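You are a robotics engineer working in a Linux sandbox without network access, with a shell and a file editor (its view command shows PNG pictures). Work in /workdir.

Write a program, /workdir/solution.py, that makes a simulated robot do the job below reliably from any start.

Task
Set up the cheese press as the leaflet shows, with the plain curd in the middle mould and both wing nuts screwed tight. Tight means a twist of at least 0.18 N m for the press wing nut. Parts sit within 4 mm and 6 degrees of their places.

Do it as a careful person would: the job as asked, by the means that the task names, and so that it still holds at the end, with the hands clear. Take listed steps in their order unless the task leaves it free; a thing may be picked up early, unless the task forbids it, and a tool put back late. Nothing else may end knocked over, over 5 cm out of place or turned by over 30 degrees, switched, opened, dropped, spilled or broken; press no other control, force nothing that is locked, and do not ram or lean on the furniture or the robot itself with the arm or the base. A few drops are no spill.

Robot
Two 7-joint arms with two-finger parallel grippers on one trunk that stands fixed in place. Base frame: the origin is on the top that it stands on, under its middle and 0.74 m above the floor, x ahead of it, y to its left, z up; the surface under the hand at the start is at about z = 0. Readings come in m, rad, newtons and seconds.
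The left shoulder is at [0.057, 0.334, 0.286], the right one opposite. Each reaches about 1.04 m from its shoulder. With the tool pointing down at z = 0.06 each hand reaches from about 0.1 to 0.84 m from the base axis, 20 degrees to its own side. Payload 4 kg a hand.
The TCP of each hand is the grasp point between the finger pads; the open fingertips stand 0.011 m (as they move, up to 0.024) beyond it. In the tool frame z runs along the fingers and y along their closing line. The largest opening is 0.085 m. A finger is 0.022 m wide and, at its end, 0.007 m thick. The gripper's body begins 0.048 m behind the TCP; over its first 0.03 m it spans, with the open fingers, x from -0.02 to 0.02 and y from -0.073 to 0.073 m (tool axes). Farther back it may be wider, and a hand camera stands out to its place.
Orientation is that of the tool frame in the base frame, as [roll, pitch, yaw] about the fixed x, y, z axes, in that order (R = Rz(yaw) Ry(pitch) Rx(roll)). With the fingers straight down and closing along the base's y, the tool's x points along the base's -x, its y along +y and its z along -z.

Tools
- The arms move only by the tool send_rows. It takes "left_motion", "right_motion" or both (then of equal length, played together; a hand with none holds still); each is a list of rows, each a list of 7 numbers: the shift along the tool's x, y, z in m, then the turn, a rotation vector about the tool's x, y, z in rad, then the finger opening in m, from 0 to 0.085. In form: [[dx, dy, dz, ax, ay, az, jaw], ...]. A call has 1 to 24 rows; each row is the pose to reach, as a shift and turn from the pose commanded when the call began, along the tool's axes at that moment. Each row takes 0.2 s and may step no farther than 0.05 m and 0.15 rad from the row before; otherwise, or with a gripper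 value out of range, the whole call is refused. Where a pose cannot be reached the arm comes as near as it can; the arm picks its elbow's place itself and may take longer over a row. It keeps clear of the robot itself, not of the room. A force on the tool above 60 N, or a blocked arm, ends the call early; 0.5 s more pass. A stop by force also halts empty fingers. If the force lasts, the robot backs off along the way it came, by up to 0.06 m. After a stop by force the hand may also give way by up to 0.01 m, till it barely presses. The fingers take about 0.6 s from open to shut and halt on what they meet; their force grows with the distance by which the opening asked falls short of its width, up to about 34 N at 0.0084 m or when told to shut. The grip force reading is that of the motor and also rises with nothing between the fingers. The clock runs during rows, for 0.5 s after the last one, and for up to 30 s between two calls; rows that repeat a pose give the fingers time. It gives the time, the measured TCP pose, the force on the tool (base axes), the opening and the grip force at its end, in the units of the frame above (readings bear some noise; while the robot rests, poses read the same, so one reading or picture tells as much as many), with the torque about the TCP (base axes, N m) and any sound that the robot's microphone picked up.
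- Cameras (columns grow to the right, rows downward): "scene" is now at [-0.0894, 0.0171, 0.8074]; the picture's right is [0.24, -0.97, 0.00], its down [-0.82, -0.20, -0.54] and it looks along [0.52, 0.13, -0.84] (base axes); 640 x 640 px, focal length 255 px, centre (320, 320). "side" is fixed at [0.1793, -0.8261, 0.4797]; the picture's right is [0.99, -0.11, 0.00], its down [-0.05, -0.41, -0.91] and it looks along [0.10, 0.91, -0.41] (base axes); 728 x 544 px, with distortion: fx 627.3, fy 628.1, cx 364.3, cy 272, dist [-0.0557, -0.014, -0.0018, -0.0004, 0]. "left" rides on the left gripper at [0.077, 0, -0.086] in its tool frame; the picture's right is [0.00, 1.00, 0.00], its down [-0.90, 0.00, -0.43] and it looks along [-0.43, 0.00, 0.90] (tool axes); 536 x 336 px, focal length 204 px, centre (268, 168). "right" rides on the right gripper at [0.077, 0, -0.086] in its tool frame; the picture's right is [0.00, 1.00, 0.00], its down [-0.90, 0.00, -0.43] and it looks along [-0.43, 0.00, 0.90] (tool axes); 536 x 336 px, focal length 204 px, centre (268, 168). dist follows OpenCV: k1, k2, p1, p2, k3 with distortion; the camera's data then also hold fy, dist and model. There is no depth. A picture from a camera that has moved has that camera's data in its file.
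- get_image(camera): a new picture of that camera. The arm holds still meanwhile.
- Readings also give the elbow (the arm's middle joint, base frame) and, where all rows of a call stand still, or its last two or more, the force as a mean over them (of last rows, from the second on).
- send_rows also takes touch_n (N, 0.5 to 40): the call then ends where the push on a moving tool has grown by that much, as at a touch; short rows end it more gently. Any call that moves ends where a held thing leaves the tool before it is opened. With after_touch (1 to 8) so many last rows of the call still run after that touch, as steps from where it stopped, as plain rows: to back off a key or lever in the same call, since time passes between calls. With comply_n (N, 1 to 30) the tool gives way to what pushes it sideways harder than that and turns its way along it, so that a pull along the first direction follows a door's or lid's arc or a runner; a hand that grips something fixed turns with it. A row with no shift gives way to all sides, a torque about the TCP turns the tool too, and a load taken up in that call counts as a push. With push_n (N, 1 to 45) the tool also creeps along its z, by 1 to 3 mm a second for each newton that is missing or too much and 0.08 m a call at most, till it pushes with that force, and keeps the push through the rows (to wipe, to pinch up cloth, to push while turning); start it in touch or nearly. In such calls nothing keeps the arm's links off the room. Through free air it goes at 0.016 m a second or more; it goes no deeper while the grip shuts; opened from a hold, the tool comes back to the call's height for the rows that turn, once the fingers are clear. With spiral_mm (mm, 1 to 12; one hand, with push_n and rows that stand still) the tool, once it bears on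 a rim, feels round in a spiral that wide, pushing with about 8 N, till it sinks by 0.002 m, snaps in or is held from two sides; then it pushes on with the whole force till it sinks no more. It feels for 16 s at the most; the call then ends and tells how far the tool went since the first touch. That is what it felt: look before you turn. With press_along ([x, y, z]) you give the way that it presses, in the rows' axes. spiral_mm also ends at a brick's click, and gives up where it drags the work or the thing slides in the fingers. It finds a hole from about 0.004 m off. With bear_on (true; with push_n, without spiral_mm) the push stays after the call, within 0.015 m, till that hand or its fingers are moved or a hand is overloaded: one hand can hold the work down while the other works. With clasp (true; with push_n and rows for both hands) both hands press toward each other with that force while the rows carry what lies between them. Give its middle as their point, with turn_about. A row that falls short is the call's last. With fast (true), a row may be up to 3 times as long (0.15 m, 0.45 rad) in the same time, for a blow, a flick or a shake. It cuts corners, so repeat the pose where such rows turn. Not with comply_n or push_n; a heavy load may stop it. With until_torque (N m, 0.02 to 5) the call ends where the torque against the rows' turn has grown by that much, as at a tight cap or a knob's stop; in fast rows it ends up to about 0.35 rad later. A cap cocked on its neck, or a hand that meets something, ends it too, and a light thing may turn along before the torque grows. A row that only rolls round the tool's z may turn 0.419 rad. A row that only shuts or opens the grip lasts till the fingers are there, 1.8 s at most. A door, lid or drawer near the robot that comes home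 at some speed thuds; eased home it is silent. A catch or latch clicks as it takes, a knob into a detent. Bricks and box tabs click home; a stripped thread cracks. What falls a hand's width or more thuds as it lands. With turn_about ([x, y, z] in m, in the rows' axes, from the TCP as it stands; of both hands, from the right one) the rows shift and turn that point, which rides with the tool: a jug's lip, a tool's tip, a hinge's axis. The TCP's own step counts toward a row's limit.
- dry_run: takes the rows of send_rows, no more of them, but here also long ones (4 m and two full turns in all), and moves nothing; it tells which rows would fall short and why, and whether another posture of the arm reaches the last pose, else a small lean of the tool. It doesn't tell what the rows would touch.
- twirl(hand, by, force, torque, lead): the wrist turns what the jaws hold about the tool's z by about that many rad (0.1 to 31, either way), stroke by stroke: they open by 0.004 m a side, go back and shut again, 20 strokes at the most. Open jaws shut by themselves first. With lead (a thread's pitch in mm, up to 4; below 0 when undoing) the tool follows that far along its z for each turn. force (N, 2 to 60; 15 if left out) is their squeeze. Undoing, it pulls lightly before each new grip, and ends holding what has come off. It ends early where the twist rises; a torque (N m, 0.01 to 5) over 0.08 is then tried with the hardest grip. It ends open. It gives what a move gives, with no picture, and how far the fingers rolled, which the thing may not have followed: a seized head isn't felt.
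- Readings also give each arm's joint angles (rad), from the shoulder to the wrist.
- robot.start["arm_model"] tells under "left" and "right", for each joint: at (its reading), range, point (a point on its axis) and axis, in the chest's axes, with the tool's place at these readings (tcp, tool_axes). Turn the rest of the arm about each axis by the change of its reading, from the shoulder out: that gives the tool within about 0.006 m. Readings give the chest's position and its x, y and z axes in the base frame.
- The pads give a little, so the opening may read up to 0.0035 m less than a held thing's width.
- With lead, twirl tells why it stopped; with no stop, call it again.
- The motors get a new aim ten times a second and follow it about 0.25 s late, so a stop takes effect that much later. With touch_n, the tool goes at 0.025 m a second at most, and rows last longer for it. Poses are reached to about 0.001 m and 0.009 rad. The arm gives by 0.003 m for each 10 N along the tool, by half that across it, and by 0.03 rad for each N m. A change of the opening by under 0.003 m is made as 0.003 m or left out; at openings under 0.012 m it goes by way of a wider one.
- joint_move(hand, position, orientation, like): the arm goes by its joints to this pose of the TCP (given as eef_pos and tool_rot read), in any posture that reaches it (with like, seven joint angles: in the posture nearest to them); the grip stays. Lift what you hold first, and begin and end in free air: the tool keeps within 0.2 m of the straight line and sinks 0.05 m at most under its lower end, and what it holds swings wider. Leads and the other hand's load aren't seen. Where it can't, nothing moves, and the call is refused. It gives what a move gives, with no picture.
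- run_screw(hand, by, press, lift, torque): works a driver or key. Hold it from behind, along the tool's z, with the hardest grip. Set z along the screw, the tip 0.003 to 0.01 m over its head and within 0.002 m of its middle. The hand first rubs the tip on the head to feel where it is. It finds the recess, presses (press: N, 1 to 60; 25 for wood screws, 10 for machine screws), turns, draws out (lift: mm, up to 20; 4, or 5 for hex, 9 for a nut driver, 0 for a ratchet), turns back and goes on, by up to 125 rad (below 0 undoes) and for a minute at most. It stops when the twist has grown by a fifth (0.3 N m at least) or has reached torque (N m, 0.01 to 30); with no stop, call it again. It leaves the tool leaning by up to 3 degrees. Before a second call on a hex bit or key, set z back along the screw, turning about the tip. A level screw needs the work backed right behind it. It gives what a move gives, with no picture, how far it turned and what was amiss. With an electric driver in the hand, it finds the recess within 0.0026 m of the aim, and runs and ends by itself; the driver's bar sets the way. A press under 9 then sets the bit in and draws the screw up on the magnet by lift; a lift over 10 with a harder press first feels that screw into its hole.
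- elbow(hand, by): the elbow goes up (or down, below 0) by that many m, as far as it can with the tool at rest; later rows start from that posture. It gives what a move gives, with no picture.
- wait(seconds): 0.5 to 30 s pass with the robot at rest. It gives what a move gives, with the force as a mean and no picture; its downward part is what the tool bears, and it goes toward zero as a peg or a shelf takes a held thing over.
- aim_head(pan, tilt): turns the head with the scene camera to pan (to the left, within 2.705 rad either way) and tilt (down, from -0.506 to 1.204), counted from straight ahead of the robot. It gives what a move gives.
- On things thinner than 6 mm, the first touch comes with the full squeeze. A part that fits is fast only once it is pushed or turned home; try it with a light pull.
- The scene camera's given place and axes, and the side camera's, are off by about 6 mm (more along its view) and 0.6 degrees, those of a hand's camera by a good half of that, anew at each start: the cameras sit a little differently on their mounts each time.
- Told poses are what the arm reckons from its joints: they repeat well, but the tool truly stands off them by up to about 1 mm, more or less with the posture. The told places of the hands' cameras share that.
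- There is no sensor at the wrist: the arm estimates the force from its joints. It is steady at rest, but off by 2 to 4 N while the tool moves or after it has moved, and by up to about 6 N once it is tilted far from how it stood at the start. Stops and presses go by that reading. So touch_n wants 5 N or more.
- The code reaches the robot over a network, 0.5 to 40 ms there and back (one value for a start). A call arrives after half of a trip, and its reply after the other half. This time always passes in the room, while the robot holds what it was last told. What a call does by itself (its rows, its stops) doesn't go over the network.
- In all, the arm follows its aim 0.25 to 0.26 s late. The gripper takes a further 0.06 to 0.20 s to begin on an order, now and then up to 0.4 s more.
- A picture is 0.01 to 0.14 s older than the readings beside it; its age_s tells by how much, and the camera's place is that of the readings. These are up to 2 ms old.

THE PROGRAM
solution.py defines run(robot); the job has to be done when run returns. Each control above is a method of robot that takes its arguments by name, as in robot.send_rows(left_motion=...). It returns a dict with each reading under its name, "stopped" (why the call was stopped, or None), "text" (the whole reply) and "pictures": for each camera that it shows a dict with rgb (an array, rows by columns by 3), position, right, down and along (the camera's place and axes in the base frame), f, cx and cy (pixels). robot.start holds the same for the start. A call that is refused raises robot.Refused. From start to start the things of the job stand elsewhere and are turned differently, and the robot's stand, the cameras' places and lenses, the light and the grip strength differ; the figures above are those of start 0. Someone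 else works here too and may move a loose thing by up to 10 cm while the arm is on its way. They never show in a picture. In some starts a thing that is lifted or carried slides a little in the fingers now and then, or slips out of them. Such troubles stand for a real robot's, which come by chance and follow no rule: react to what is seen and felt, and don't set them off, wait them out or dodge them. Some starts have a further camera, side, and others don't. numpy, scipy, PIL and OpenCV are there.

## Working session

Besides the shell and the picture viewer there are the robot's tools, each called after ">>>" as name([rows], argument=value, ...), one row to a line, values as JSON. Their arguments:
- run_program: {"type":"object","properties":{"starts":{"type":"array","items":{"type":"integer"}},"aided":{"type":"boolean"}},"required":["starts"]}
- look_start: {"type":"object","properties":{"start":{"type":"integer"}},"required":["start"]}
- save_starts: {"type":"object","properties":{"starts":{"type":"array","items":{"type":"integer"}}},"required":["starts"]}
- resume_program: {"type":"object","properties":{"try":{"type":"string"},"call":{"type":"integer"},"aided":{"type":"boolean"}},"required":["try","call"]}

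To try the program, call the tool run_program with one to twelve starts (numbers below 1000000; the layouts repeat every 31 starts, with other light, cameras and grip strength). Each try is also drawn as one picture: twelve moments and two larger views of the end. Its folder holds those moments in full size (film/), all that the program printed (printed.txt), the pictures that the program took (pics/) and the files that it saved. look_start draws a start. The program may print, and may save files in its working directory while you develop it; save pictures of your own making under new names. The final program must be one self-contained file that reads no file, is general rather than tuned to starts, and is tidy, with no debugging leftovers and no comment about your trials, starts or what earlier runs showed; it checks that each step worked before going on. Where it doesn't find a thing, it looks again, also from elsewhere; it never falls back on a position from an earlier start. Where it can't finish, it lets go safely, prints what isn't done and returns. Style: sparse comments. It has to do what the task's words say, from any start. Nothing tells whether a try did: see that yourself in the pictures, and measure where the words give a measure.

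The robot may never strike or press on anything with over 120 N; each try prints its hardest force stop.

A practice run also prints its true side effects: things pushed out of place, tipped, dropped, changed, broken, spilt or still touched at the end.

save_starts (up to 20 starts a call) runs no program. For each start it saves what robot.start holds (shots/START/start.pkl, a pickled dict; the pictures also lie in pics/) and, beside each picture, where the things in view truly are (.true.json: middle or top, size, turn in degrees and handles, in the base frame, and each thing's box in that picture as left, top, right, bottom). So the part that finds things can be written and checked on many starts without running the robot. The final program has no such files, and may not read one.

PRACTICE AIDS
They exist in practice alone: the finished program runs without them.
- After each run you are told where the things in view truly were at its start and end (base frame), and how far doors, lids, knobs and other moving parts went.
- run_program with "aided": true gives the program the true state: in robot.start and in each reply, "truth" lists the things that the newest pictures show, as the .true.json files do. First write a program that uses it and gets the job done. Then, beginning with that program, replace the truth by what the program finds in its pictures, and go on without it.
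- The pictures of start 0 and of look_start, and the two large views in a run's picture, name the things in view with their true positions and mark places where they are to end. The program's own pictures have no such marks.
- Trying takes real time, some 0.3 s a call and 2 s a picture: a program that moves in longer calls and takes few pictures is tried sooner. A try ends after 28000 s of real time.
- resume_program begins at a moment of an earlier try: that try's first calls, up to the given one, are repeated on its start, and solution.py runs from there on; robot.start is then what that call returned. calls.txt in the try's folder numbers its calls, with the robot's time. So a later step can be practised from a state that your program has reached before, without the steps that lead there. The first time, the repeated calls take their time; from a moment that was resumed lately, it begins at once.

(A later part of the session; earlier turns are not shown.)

```bash
cd /workdir && cat dev/p2_vision.py dev/p3_parts.py
```

```text
# ---------------------------------------------------------------- pictures

OPPONENT = np.array([[0.33, 0.34, 0.33], [1.3, -1.3, 0], [0, -1.3, 1.3]], np.float32)
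BINS = 8


class View:
    """One picture of a hand's camera, with the pose of its tool."""

    def __init__(self, picture, tool, jaw, mount, white=(0, 0, 0)):
        self.picture, self.rgb, self.tool, self.jaw = picture, np.array(picture['rgb'], np.float32), tool, jaw
        self.f, self.centre = picture['f'], np.array([picture['cx'], picture['cy']])
        self.image, self.responses = cv2.GaussianBlur(self.rgb @ OPPONENT.T, (0, 0), 0.6), {}
        self.set_mount(mount)
        self.set_white(white)

    def set_white(self, white):
        """The tint holds the log ratios red/green and blue/green and the log brightness, less those of white."""
        logs, self.white = np.log(cv2.GaussianBlur(self.rgb, (0, 0), 0.7) + 2), np.array(white, np.float32)
        self.tint = np.stack([logs[..., 0] - logs[..., 1], logs[..., 2] - logs[..., 1], logs.mean(2)], 2) - self.white

    def set_mount(self, mount):
        self.pose = self.tool * mount
        self.free = np.zeros(self.rgb.shape[:2], np.uint8)
        self.free[3:-3, 3:-3] = 1
        for points in gripper_outline(self.jaw):
            hull = cv2.convexHull(self.pixels(mount.inv(points)).round().astype(np.int32))
            cv2.fillConvexPoly(self.free, hull, 0)

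    def in_hand(self):
        """The same picture, placed in the tool's frame."""
        view = copy.copy(self)
        view.pose, view.tool = self.tool.inv * self.pose, Pose()
        return view

    def pixels(self, local):
        return (local[..., :2] / np.maximum(local[..., 2:], 5 * MM) * self.f + self.centre).clip(-4000, 4000)

    def project(self, points):
        return self.pixels(self.pose.inv(points))

    def cells(self, uv):
        height, width = self.free.shape
        return np.rint(uv[..., 1]).astype(int).clip(0, height - 1), np.rint(uv[..., 0]).astype(int).clip(0, width - 1)

    def sees(self, points):
        return self.free[self.cells(self.project(points))] > 0

    def response(self, spread):
        """How strong an edge each pixel has for each direction of the normal."""
        if spread not in self.responses:
            gx, gy = (cv2.Sobel(self.image, cv2.CV_32F, *d, scale=0.125) for d in ((1, 0), (0, 1)))
            a, b = (cv2.GaussianBlur(m.sum(2), (0, 0), 0.6) for m in (gx * gx - gy * gy, 2 * gx * gy))
            size = np.hypot(a, b) + 1e-6
            strength, maps = size / (size + 12), []
            for angle in np.arange(BINS) * 2 * np.pi / BINS:
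                m = strength * ((a * np.float32(np.cos(angle)) + b * np.float32(np.sin(angle))) / size).clip(0) ** 2
                if spread:
                    m = cv2.GaussianBlur(cv2.dilate(m, np.ones((2 * spread + 1,) * 2)), (0, 0), 0.7 * spread)
                maps.append((255 * m).astype(np.uint8))
            self.responses[spread] = np.stack(maps)
        return self.responses[spread]

    def edges(self, shape, pose, screens=(), masked=True):
        """Points (shape frame), pixels, normals and weights of the edges in sight; pose is in the camera's frame."""
        points, tangents, weights = shape.edges(pose.inv.p)
        local = pose(points)
        uv = self.pixels(local)
        seen = (self.free[self.cells(uv)] > 0) if masked else np.all((uv > 3) & (uv < 2 * self.centre - 4), 1)
        for other, where in screens:
            seen &= ~other.hides((where.inv * self.pose)(local), where.inv(self.pose.p))
        along = self.pixels(pose(points + tangents * shape.gap)) - uv
        length = np.linalg.norm(along, axis=1) + 1e-9
        normals = np.stack([-along[:, 1], along[:, 0]], 1) / length[:, None]
        return points[seen], uv[seen], normals[seen], (weights * length.clip(0, 3) / 3)[seen]

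    def nearest_edge(self, uv, normals, reach):
        """Offset along each normal to the most telling edge within reach, and how far it can be trusted."""
        steps = np.arange(-reach - 1, reach + 1.01, 0.25)
        grid = (uv[:, None] + steps[:, None] * normals[:, None]).astype(np.float32)
        profile = cv2.remap(self.image, grid[..., 0], grid[..., 1], cv2.INTER_CUBIC, borderMode=cv2.BORDER_REPLICATE)
        slope, steps = np.linalg.norm(profile[:, 4:] - profile[:, :-4], axis=2), steps[3:-3]
        a, b, c = slope[:, :-2], slope[:, 1:-1], slope[:, 2:]
        merit = ((b >= a) & (b > c)) * b ** 0.7 * np.exp(-(steps / reach) ** 2)
        best = np.arange(len(uv)), merit.argmax(1)
        a, b, c = a[best], b[best], c[best]
        offset = steps[best[1]] + 0.125 * (a - c) / np.minimum(a - 2 * b + c, -1e-6)
        found = merit[best] > 0
        return np.where(found, offset, 0), found * b * b / (b * b + 40)


def solve(sights, sigma, reaches):
    """Finds the parameters x ~ N(0, sigma) for which the edges of sights(x) lie on those in the pictures."""
    sigma = np.array(sigma, float)
    x = np.zeros(len(sigma))
    for reach in reaches:
        nudged = [sights(x + 1e-5 * e) for e in np.eye(len(x))]
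        rows = [np.zeros((0, len(x) + 2))]
        for k, (view, shape, pose, screens, masked) in enumerate(sights(x)):
            points, uv, normals, weights = view.edges(shape, pose, screens, masked)
            if len(points):
                offset, trust = view.nearest_edge(uv, normals, reach)
                slopes = [np.sum((view.pixels(s[k][2](points)) - uv) * normals, 1) / 1e-5 for s in nudged]
                rows.append(np.column_stack(slopes + [offset, weights * trust]))
        rows = np.vstack(rows)
        J, offset, step = rows[:, :-2], rows[:, -2], np.zeros(len(x))
        for scale in (0.6, 0.4, 0.3):
            w = 3 * rows[:, -1] / (1 + ((offset - J @ step) / (scale * reach)) ** 2)
            step = np.linalg.solve(J.T @ (J * w[:, None]) + np.diag(sigma ** -2), J.T @ (w * offset) - x / sigma ** 2)
        x += step
    return x


def nudge(pose, x, about, axes=np.eye(3)):
    return pose.turned(axes @ x[3:6], pose(about)) + axes @ x[:3]


def fit(shape, pose, views, shift, twist, reaches=(3, 2, 1.5, 1.25), screens=(), axes=np.eye(3), about=None):
    """Refines a pose; shift (mm) and twist (degrees) say how far it may be off along and about the axes."""
    about = shape.middle if about is None else about

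    def sights(x):
        moved = nudge(pose, x, about, axes)
        return [(v, shape, v.pose.inv * moved, screens, True) for v in views]
    sigma = np.r_[np.broadcast_to(shift, 3) * MM, np.broadcast_to(twist, 3) * DEG]
    return nudge(pose, solve(sights, sigma, reaches), about, axes)


def scores(shape, pose, views, shifts, spread, screens=(), masked=True, most=90):
    """The share of the shape's edges that the pictures bear out, for each shift of the pose."""
    total, weight = np.zeros(len(shifts)), 0.0
    for view in views:
        local = view.pose.inv * pose
        points, _, normals, weights = view.edges(shape, local, screens, masked)
        every = len(points) // most + 1
        bins = np.rint(np.arctan2(normals[::every, 1], normals[::every, 0]) * BINS / np.pi).astype(int) % BINS
        cells = view.cells(view.pixels(local(points[::every]) + (shifts @ view.pose.R)[:, None]))
        total += view.response(spread)[(bins,) + cells] @ weights[::every] * every / 255
        weight += weights[::every].sum() * every
    return total / (weight + 3)


def support(shape, pose, views, screens=()):
    return scores(shape, pose, views, np.zeros((1, 3)), 0, screens, most=400)[0]


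def lattice(reach, step, axes=(X, Y)):
    ticks = np.arange(-reach, reach + 1e-9, step) * MM
    return np.array(list(itertools.product(ticks, repeat=len(axes)))) @ np.array(axes)


def search(shape, poses, views, shifts, spread=1, screens=(), masked=True):
    """Each pose at its best shift, with its score, the best first."""
    found = []
    for pose in poses:
        s = scores(shape, pose, views, shifts, spread, screens, masked)
        found.append((s.max(), pose + shifts[s.argmax()]))
    return sorted(found, key=lambda f: -f[0])


# ---------------------------------------------------------------- the parts

ROD_X, ROD_TOP, FOOT_TOP, BOSS_X = 128, 160.5, 24, 66
BOARD_TOP = 0.008


def rod_holes(r, height):
    return [Cylinder(r, -1, height, s * ROD_X, weights=(0, 0, 2)) for s in (1, -1)]


def bar(width, height):
    return Shape([slab(290, width, 0, height, (0.3, 0.3, 1))], rod_holes(5.15, height))


def ring(outer, inner, height, weights, gap):
    return Shape([Cylinder(outer, 0, height, weights=weights)], [Cylinder(inner, -1, height, weights=(0, 0, 1))], gap)


def wing(side):
    outline = (6.5, 1), (17.2, 6.2), (18.6, 14.6), (16.1, 17.7), (11.6, 16.7), (6.5, 9.7)
    return Prism([(side * x, -1.75, z) for x, z in outline], (0, 3.5, 0), (1, 0.5, 1))


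class Kind:
    """A sort of part; falls are the tilts and spins (degrees) in which it can lie when it doesn't stand."""

    def __init__(self, name, count, shape, tint, falls=()):
        self.name, self.count, self.shape, self.tint, self.falls = name, count, shape, np.array(tint), falls
        self.height, self.long = shape.size[2], shape.size[0] > 0.1
        self.round = abs(shape.size[0] - shape.size[1]) < MM
        self.two_way = falls == ON_SIDE or self.height < 5 * MM or name.endswith('bar')


STEEL = (0.18, 0.16, 0.3)
ON_SIDE = [(90, 0)]
CURD = Shape([Cylinder(21, 0, 26, weights=(0.5, 1, 1))])
ROD = Shape([Cylinder(4, -20, 0, weights=(0, 0.3, 1))], gap=1)
FOOT = Kind('foot', 1, Shape([slab(298.6, 98.6, 0, FOOT_TOP - 0.7, (0.3, 0.3, 1))]
                             + [Cylinder(4, FOOT_TOP, ROD_TOP, s * ROD_X, weights=(0.5, 0.3, 1)) for s in (1, -1)]),
            (0.21, 0.10, 0.1))
PAN = Kind('whey pan', 1, Shape([slab(210, 62, 0, 11, (0.3, 0.3, 1))]
                                + [box(s * 105, s * 143, -15, 15, 0, 8, (0.3, 0.3, 1)) for s in (1, -1)],
                                [slab(205, 57, 4, 11, (0.2, 0, 0.3))] + rod_holes(5, 8)), STEEL)
PLATE = Kind('draining plate', 1, Shape([slab(200, 52.5, 0, 12, (0.3, 0.3, 1))]
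                                        + [Cylinder(21.5, 12, 16, s * BOSS_X, weights=(0.5, 0, 0.5)) for s in (1, 0, -1)]),
             (-0.24, 0.52, 0.06))
MOULD = Kind('mould', 3, ring(26, 23, 43, (0.5, 1, 1), 2), (0.18, 0.09, 0.54), ON_SIDE)
CHILLI = Kind('chilli curd', 1, CURD, (0.51, -0.29, 0.28), ON_SIDE)
PLAIN = Kind('plain curd', 1, CURD, (0.26, -0.06, 0.4), ON_SIDE)
HERB = Kind('herb curd', 1, CURD, (0.12, -0.20, 0.38), ON_SIDE)
FOLLOWER = Kind('follower', 3, Shape([Cylinder(22, 0, 11, weights=(0.5, 1, 1)), Cylinder(10, 11, 31.5, weights=(0.3, 1, 1))]),
                (0.46, -0.31, 0.19), [(120, 0), (180, 0)])
WOOD_BAR = Kind('wooden bar', 1, bar(30, 14), (0.44, -0.26, 0.31))
RED_BAR = Kind('red bar', 1, bar(24, 8), (1.0, 0.14, 0.0))
SPRING = Kind('spring', 2, ring(8.5, 5.2, 24, (0.5, 1, 1), 1), STEEL, ON_SIDE)
WASHER = Kind('washer', 2, ring(12, 4.45, 4, (0.3, 0.3, 1), 1), (0.45, -0.69, -0.09))
NUT = Kind('wing nut', 2, Shape([Cylinder(7.2, 0, 10.7, weights=(0.5, 0.5, 1)), wing(1), wing(-1)],
                                [Cylinder(4.1, -1, 10.7, weights=(0, 0, 1))], 1), STEEL, [(90, 17), (90, -17), (128, 0)])
KINDS = [FOOT, PAN, PLATE, WOOD_BAR, RED_BAR, MOULD, CHILLI, PLAIN, HERB, FOLLOWER, WASHER, SPRING, NUT]

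# The width between the pads, then the ways to hold it, best first: the lean of the tool (degrees), the height of the
# fingertips over the part's underside and their distance from its middle toward the camera (mm).
HOLDS = {PAN: (62, [(25, 1.2, 15)]),
         PLATE: (52.5, [(0, 6, 0), (15, 4.5, 0)]),
         MOULD: (52, [(15, 20, 0), (0, 22, 0), (-20, 20, 0), (30, 20, 0)]),
         FOLLOWER: (20, [(15, 15, 0), (0, 16, 0), (-20, 15, 0), (30, 15, 0)]),
         WOOD_BAR: (30, [(30, -3, 8), (30, 1.2, 8)]),
         RED_BAR: (24, [(30, -6, 8), (30, 1.2, 8)]),
         SPRING: (17, [(20, 6, 0), (0, 8, 0), (-20, 6, 0)]),
         WASHER: (24, [(0, 0.6, 0)]),
         NUT: (14.4, [(0, 1.5, 0)])}
HOLDS.update({curd: (42, [(0, 12, 0), (15, 10, 0), (-15, 10, 0)]) for curd in (CHILLI, PLAIN, HERB)})
```

```bash
cd /workdir && cat dev/p4_find.py dev/p5_arm.py
```

```text
# ---------------------------------------------------------------- finding the parts

CELL, CORNER, CELLS = 0.002, np.array([-0.08, -0.72]), (720, 350)
TABLE_TINT = np.array([0.01, 0.23, 0.33])


class Thing:
    def __init__(self, kind, pose, score=0.0):
        self.kind, self.shape, self.pose, self.score = kind, kind.shape, pose, score

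    @property
    def middle(self):
        return self.pose(self.shape.middle)

    def distance(self, points):
        local = self.pose.inv(points)
        local = local[np.all(np.abs(local - self.shape.middle) < self.shape.size / 2 + 0.03, 1)]
        return min(-depth_in(s, local).max() for s in self.shape.solids) if len(local) else 0.03

    def overlaps(self, other):
        return any(np.mean(a.shape.holds((a.pose.inv * b.pose)(b.shape.core), 2 * MM)) > 0.25 or
                   np.linalg.norm((a.middle - b.middle)[:2]) < 0.4 * min(a.shape.size[:2])
                   for a, b in ((self, other), (other, self)))


def board_white(views):
    """The tint of the green board, by which a camera's colour cast is taken out."""
    tints = np.vstack([(v.tint + v.white)[v.free > 0][::7] for v in views])
    white = np.array([-0.17, -0.15, 0])
    for reach in (0.14, 0.1, 0.07, 0.05):
        white = np.median(tints[np.linalg.norm(tints[:, :2] - white[:2], axis=1) < reach], 0)
    return white


def likeness(tints, tint):
    spread = 0.06 + 0.13 * np.linalg.norm(tint[:2])
    return np.exp(-0.5 * np.sum(((tints - tint) / (spread, spread, 0.7)) ** 2, -1)).astype(np.float32)


def glitter(view):
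    """Fine grey contrast, which marks small steel things."""
    light = view.tint[..., 2]
    grey = np.exp(-np.sum((view.tint[..., :2] - STEEL[:2]) ** 2, 2) / 0.06)
    return np.abs(light - cv2.GaussianBlur(light, (0, 0), 2.5)).clip(0, 0.5) * 3 * grey


def chart(views, images, z):
    """The images laid on the level z and blended, each counting most right under its camera."""
    xs, ys = (CORNER[i] + CELL * np.arange(CELLS[1 - i], dtype=np.float32) for i in (0, 1))
    total, weight = 0, 1e-7
    for view, image in zip(views, images):
        lens = np.array([[view.f, 0, view.centre[0]], [0, view.f, view.centre[1]], [0, 0, 1]])
        H = lens @ view.pose.R.T @ np.stack([CELL * Y, CELL * X, np.r_[CORNER, z] - view.pose.p], 1)
        laid, free = (cv2.warpPerspective(m.astype(np.float32), H, CELLS, flags=cv2.INTER_LINEAR | cv2.WARP_INVERSE_MAP)
                      for m in (image, view.free))
        x, y, height = view.pose.p - z * Z
        w = (free > 0.99) * (1 + ((xs[:, None] - x) ** 2 + (ys - y) ** 2) / height ** 2) ** -4 / height ** 2
        total, weight = total + w * laid, weight + w
    return (total / (weight + 0.02)).astype(np.float32)


def footprint(shape, yaw):
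    """A filter that likes the shape's colour under it and not round it."""
    half = int(np.hypot(*shape.size[:2]) / 2 / CELL) + 6
    ticks = np.arange(-half, half + 1) * CELL
    points = np.stack(np.broadcast_arrays(ticks[:, None], ticks, 0), -1) @ turn(yaw * Z)
    under = np.any([shape.holds(points + z * Z) for z in (1 * MM, 3 * MM)], 0).astype(np.uint8)
    near, far = (cv2.dilate(under, np.ones((n, n))) for n in (5, 11))
    return (under / under.sum() - 0.7 * (far - near) / (far - near).sum()).astype(np.float32)


def cells_of(points):
    return ((points[..., 1::-1] - CORNER[::-1]) / CELL).round().astype(np.int32)


class Room:
    """What stays as it is: the table, the board, the leaflet behind it, the cloth and the robot's own stands."""

    def __init__(self, views):
        green = chart(views, [likeness(v.tint, np.zeros(3)) for v in views], BOARD_TOP) > 0.3
        green = cv2.morphologyEx(green.astype(np.uint8), cv2.MORPH_OPEN, np.ones((5, 5)))
        _, labels, stats, _ = cv2.connectedComponentsWithStats(green)
        large = np.flatnonzero(stats[1:, cv2.CC_STAT_AREA] > 1500) + 1
        if not len(large):
            raise Trouble('the board is not in sight')
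        outline = cv2.boxPoints(cv2.minAreaRect(cv2.findNonZero(np.isin(labels, large).astype(np.uint8))))
        outline = np.c_[outline[:, ::-1] * CELL + CORNER, np.zeros(4)]
        self.board, self.back = Prism(outline / MM, Z * BOARD_TOP / MM), np.sort(outline[:, 0])[2:].mean()
        middle = outline[:, 1].mean() / MM
        self.leaflet = Prism([(self.back / MM + x, middle - 230, z) for x, z in ((8, 0), (200, 0), (200, 300), (55, 300))], Y * 460)
        self.stands = [Cylinder(50, 0, 300), Cylinder(48, 0, 300, 60, 330), Cylinder(48, 0, 300, 60, -330)]
        red = chart(views, [v.tint[..., 0] - v.tint[..., 2].clip(-9, 0) * 0.1 + v.tint[..., 1].clip(-9, 0) > 0.6 for v in views], 0.02) > 0.5
        cloth = cv2.morphologyEx(red.astype(np.uint8), cv2.MORPH_CLOSE, np.ones((5, 5)))
        cloth = cv2.morphologyEx(cloth, cv2.MORPH_OPEN, cv2.getStructuringElement(cv2.MORPH_ELLIPSE, (25, 25)))
        self.off_cloth = (cv2.distanceTransform(1 - cloth, cv2.DIST_L2, 3).clip(0, 99) - cv2.distanceTransform(cloth, cv2.DIST_L2, 3)) * CELL
        self.open = (self.off_cloth > 0.008).astype(np.uint8)
        self.open[cells_of(X * (self.back + 0.012))[1]:, cells_of(Y * (middle - 230) * MM)[0]:cells_of(Y * (middle + 230) * MM)[0]] = 0
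        for stand in self.stands:
            cv2.circle(self.open, cells_of(stand.axis).tolist(), int((stand.r + 0.008) / CELL), 0, -1)

    def level(self, points):
        return BOARD_TOP * (depth_in(self.board, points * (1, 1, 0) + Z * BOARD_TOP / 2) > 0)

    def distance(self, points):
        j, i = cells_of(points).clip(0, np.array(CELLS) - 1).T
        cloth = np.maximum(self.off_cloth[i, j] + 0.4 * (points[:, 2] - 0.03).clip(0), points[:, 2] - 0.11)
        return min(cloth.min(), *(-depth_in(body, points).max() for body in [self.leaflet] + self.stands))


def seeds(kind, views, others, room):
    """Places and yaws where the pictures' colours hint at a part of this kind."""
    small_steel = kind in (SPRING, NUT)
    images = [glitter(v) if small_steel else likeness(v.tint, kind.tint) for v in views]
    hints = chart(views, images, BOARD_TOP + min(kind.height * (0.5 if small_steel else 1), 0.043 if kind.round else 0.024))
    for other in others:
        corners = other.pose(other.shape.corners)
        hull = cv2.convexHull(cells_of(corners))
        cv2.polylines(cv2.fillConvexPoly(hints, hull, 0), [hull], True, 0, 5)
    hints *= room.open
    yaws = np.arange(0, 180, 4) * DEG if kind.long else [0.0]
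    maps = np.stack([cv2.filter2D(hints, -1, footprint(WASHER.shape if small_steel else kind.shape, a)) for a in yaws])
    best, found = cv2.GaussianBlur(maps.max(0), (0, 0), 1), []
    while len(found) < (8 if small_steel else kind.count + 2 + 2 * kind.round) and best.max() > 0.015:
        i, j = np.unravel_index(best.argmax(), best.shape)
        found.append((np.r_[CORNER + CELL * np.array([i, j]), 0], yaws[maps[:, i, j].argmax()]))
        cv2.circle(best, (int(j), int(i)), int(0.5 * max(kind.shape.size[0], 0.035) / CELL), 0, -1)
    return found


def standing(kind, yaw):
    if kind.long:
        return [turn((yaw + a * DEG) * Z) for a in (-3, -1.5, 0, 1.5, 3)]
    return [turn((yaw + a * DEG) * Z) for a in range(0, 1 if kind.round else 180, 15)]


def leaning(kind, yaw):
    if kind.long:
        return [turn(yaw * Z) @ turn(a * DEG * axis) for axis, size in ((X, 20), (Y, 3)) for a in (size, -size)]
    return [turn(18 * DEG * axis) @ R for axis in Cylinder.ring(6 if kind.round else 4) for R in standing(kind, yaw)]


def lying(kind, yaw):
    return [turn(a * DEG * Z) @ turn(tilt * DEG * X) @ turn(spin * DEG * Z) for tilt, spin in kind.falls
            for a in range(0, 1 if tilt == 180 else 180 if kind.two_way else 360, 20)]


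def judge(kind, pose, views, screens=()):
    """How well edges and colours agree with a part at this pose."""
    points = pose(kind.shape.core)
    tints = np.vstack([v.tint[v.cells(v.project(points))][v.sees(points)] for v in views])
    if len(tints) < 40:
        return 0.0
    colour = likeness(tints, kind.tint).mean()
    return support(kind.shape, pose, views, screens) * (colour + 0.3 if kind in (SPRING, NUT) else colour) ** 0.5


def locate(kind, place, yaw, views, reach=9, screens=()):
    """The pose, standing, leaning or lying near this place, that the pictures bear out best."""
    shape, spot = kind.shape, np.r_[place[:2], 0.02]
    views = sorted((v for v in views if v.sees(spot)), key=lambda v: np.linalg.norm(v.pose.p - spot))[:4]
    best = Thing(kind, Pose(spot))
    if not views:
        return best
    step = np.linalg.norm(views[0].pose.p - spot) / views[0].f * 1.6 / MM
    shifts = np.vstack([lattice(reach, step) + z * MM * Z for z in (0, 4, 8, 13, 18)])
    for turns, bonus, twist in ((standing, 1.1, 0.3), (leaning, 1, 6), (lying, 1, 6)):
        poses = [Pose(np.r_[(place - R @ shape.middle)[:2], -(shape.corners @ R.T)[:, 2].min()], R) for R in turns(kind, yaw)]
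        for _, pose in search(shape, poses, views, shifts, 1, screens)[:2]:
            pose = fit(shape, pose, views, 3, (twist, twist, 6), (2, 1.5, 1.25), screens)
            best = max(best, Thing(kind, pose, bonus * judge(kind, pose, views, screens)), key=lambda t: t.score)
    return best


def detect(wanted, views, others, room):
    """Looks for the wanted kinds (one entry a piece) clear of the other things; the large ones come first."""
    wanted, found = list(wanted), []
    for group in ([FOOT], [PAN, PLATE, WOOD_BAR, RED_BAR], [MOULD, CHILLI, PLAIN, HERB, FOLLOWER, WASHER], [SPRING, NUT]):
        known = others + found
        hopes = [locate(kind, place, yaw, views) for kind in group if kind in wanted for place, yaw in seeds(kind, views, known, room)]
        for thing in sorted(hopes, key=lambda t: -t.score):
            if thing.kind in wanted and thing.score > 0.25 and not any(thing.overlaps(t) for t in others + found):
                wanted.remove(thing.kind)
                found.append(thing)
    return found


def calibrate(views, foot):
    """A hand camera's mount, from the finger pads and the foot in its pictures."""
    pads = [Shape([pad(views[0].jaw, side)], gap=1) for side in (1, -1)]
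    rough = [View(v.picture, Pose(), v.jaw, CAMERA) for v in views]
    shifts = lattice(10, 1, (X, Y, Z))
    mount = CAMERA + -shifts[sum(scores(p, Pose(), rough, shifts, 1, masked=False) for p in pads).argmax()]
    for view in views:
        view.set_mount(mount)
    foot = locate(FOOT, foot.p, foot.yaw, views, 15).pose
    foot = Pose(foot.p, turn(foot.yaw * Z))

    def sights(x):
        eye = nudge(mount.inv, x, np.zeros(3))
        moved = nudge(foot, np.r_[x[6:9], 0, 0, x[9]], np.zeros(3))
        return ([(v, p, eye, (), False) for v in views for p in pads]
                + [(v, FOOT.shape, eye * v.tool.inv * moved + x[10 + 3 * k:13 + 3 * k], (), True) for k, v in enumerate(views)])
    sigma = [2 * MM] * 3 + [0.6 * DEG] * 3 + [4 * MM] * 3 + [DEG] + [0.08 * MM] * 3 * len(views)
    return nudge(mount.inv, solve(sights, sigma, (3, 2.5, 2, 1.5, 1.25)), np.zeros(3)).inv


# ---------------------------------------------------------------- the arms

SHOULDER, UPPER_ARM, FOREARM, WRIST = np.array([0.06, 0.33, 0.2858]), 0.4208, 0.3143, 0.3095
LIMITS = np.array([3.054, 2.2, 3.054, 2.53, 3.054, 2.04, 3.054])


def down(yaw, lean=0.0):
    """Fingers down. At yaw 0 the camera is on the robot's side; a lean brings it over the fingertips."""
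    return turn(yaw * Z) @ turn(lean * Y) @ np.diag([-1.0, 1, -1])


def between(a, b, shares, laps=0):
    """Poses on the straight way from a to b, with whole extra laps about the upright."""
    q = Rotation.from_matrix(b.R @ a.R.T).as_quat()
    twist = wrap(2 * np.arctan2(q[2], q[3])) + 2 * np.pi * laps
    swing = turn_of(turn(-twist * Z) @ b.R @ a.R.T)
    return [Pose(a.p + t * (b.p - a.p), turn(t * twist * Z) @ turn(t * swing) @ a.R) for t in shares]


class Arm:
    def __init__(self, robot, name):
        self.robot, self.name, self.side = robot, name, 1 if name == 'left' else -1
        self.shoulder = SHOULDER * (1, self.side, 1)
        self.home = Pose((0.33, 0.56 * self.side, 0.34), down(80 * DEG * self.side))
        self.mount, self.white, self.jaw, self.aim = CAMERA, np.zeros(3), OPEN, Pose()
        self.held, self.grip = None, None
        self.read(robot.start)

    def read(self, reply):
        def value(key):
            return np.array(reply[f'{self.name}_{key}'], float)
        self.tool = Pose(value('eef_pos'), Rotation.from_euler('xyz', value('tool_rot')).as_matrix())
        self.force, self.torque, self.joints = value('force'), value('ft_torque'), value('joint angles')
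        self.width, self.elbow = float(value('grip_width')), value('elbow')
        # The arm rests within half a step of what it was told, so the aim is kept unless the reading rules it out.
        off, twist = self.aim.p - self.tool.p, turn_of(self.aim.R @ self.tool.R.T)
        known = np.linalg.norm(off) < 2.5 * MM and np.linalg.norm(twist) < DEG
        self.aim = self.tool.turned(known * twist.clip(-0.3 * DEG, 0.3 * DEG)) + known * off.clip(-0.55 * MM, 0.55 * MM)
        return reply.get('stopped')

    def posture(self, tool, swivel=0.3):
        """Joint angles for a tool pose, with the elbow up and a little outward."""
        v = tool(-WRIST * Z) - self.shoulder
        span, u = np.linalg.norm(v).clip(0.15, UPPER_ARM + FOREARM - 1e-4), unit(v)
        up = turn(-self.side * swivel * u) @ unit(Z - u[2] * u)
        along = (UPPER_ARM ** 2 - FOREARM ** 2 + span ** 2) / (2 * span * UPPER_ARM)
        upper, hinge = along * u + np.sqrt(1 - along ** 2) * up, np.cross(up, u)
        frame = np.stack([np.cross(hinge, upper), hinge, upper], 1)
        bend = np.arccos((span ** 2 - UPPER_ARM ** 2 - FOREARM ** 2) / (2 * UPPER_ARM * FOREARM))
        wrist = (frame @ turn(bend * Y)).T @ tool.R @ np.diag([-1.0, -1, 1])
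        first, last = (Rotation.from_matrix(m).as_euler('ZYZ') for m in (frame, wrist))
        return np.r_[first, bend, last] * (-self.side, 1, self.side, 1, self.side, 1, self.side)

    def ease(self, tool):
        """The least angle that a joint has left before its stop or before the arm is straight."""
        q = self.posture(tool)
        return min((LIMITS - np.abs(q) - (0, 0, 0, -0.1, 0, 0, 0.4)).min(), q[3] - 0.35, q[5] - 0.1)

    def laps(self, a, b, roll):
        """The way round from a to b that keeps the last joint, now at roll, within its range."""
        def worst(laps):
            q = np.unwrap([self.posture(p)[6] for p in between(a, b, np.linspace(0, 1, 9), laps)])
            return abs(q[-1] + 2 * np.pi * np.round((roll - q[0]) / (2 * np.pi)))
        return min((0, 1, -1), key=worst)

    def way(self, a, b, step, turn_step, laps=0, gentle=False):
        fine = between(a, b, (0, 0.1), laps)
        size = max(np.linalg.norm(b.p - a.p) / step, 10 * np.linalg.norm(turn_of(fine[1].R @ fine[0].R.T)) / turn_step)
        if not gentle or size < 1:
            count = max(1, int(np.ceil(size)))
            return between(a, b, np.arange(1, count + 1) / count, laps)
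        steps = np.r_[0.3, 0.65, np.ones(max(0, int(np.ceil(size - 1.9)))), 0.65, 0.3]
        return between(a, b, np.cumsum(steps) / steps.sum(), laps)

    def rows(self, poses, start, jaw):
        return {f'{self.name}_motion': [[*(start.inv * p).p.tolist(), *turn_of(start.R.T @ p.R).tolist(), float(jaw)] for p in poses]}

    def send(self, poses, jaw=None, **options):
        """Returns whether a touch or a twist that was asked for ended the call."""
        self.jaw = self.jaw if jaw is None else float(np.clip(jaw, 0, OPEN))
        reply = self.robot.send_rows(**self.rows(poses, self.aim, self.jaw), **options)
        self.aim, self.text = poses[-1], reply['text']
        stopped = self.read(reply)
        if stopped: note('   stop', 'touch' if 'as much as was asked' in stopped else stopped[:150], self.force, self.torque)  #D
        if stopped and not (options and 'asked' in stopped):
            raise Trouble(f'the {self.name} hand {stopped}')
        return bool(stopped)

    def go(self, target, jaw=None, step=0.045, turn_step=0.14, **options):
        far = np.linalg.norm(turn_of(target.R @ self.tool.R.T)) > 0.3 or np.linalg.norm(target.p - self.tool.p) > 0.1
        laps = self.laps(self.tool, target, self.joints[6]) if far else 0
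        poses = self.way(self.aim, target, step, turn_step, laps, not options)
        for k in range(0, len(poses), 21):
            if self.send(poses[k:k + 21], jaw, **options):
                return True
        if not options and (np.linalg.norm(self.tool.p - target.p) > 0.012 or np.linalg.norm(self.tool.R - target.R) > 0.08):
            raise Trouble(f'the {self.name} hand fell short')
        return False

    def settle(self, target, points, within):
        """Comes at the target anew from above until the points (tool frame) stand right, seen from above."""
        self.go(target)
        for k in range(14):
            if np.linalg.norm((self.tool(points) - target(points))[:, :2], axis=1).max() < within * (1 + k / 10):
                break
            away = turn(k * 2.4 * Z) @ (2.5 * MM, 0, 2 * MM)
            self.send([target.turned(10 * away * (1, 1, (-1) ** k)) + away, target])
        note('   settle', k, (self.tool(points) - target(points)).ravel() / MM)  #D

    def feel(self, target, speed=0.02, force=7):
        """Moves until it touches something; returns whether it did."""
        return self.go(target, step=speed * 0.2, turn_step=0.03, touch_n=force)

    def set_jaw(self, jaw):
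        self.send([self.aim], jaw)

    def reaches(self, target):
        reply = self.robot.dry_run(**self.rows(self.way(self.aim, target, 0.02, 0.2)[:24], self.aim, self.jaw))
        if reply.get(f'{self.name} hand would fall short'): note('  dry', reply['text'][:200])  #D
        return not reply.get(f'{self.name} hand would fall short')

    @property
    def wound_up(self):
        wrist = unit(self.tool(-WRIST * Z) - self.shoulder)
        outward = self.side * unit(np.cross(Z, wrist)) @ (self.elbow - self.shoulder)
        return self.joints[1] < 0 or self.joints[5] < 0 or outward < -0.08 or abs(self.joints[0]) > 2.2

    def unwind(self, tool):
        """Goes by its joints to the usual posture; only high above the work."""
        self.aim = tool
        self.read(self.robot.joint_move(hand=self.name, position=tool.p.tolist(), like=self.posture(tool).tolist(),
                                        orientation=Rotation.from_matrix(tool.R).as_euler('xyz').tolist()))

    def look(self):
        self.read(self.robot.wait(seconds=0.5))
        picture = self.robot.get_image(camera=self.name)['pictures'][self.name]
        picture['n'] = count_picture()  #D
        return View(picture, self.tool, min(self.width, OPEN), self.mount, self.white)
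```

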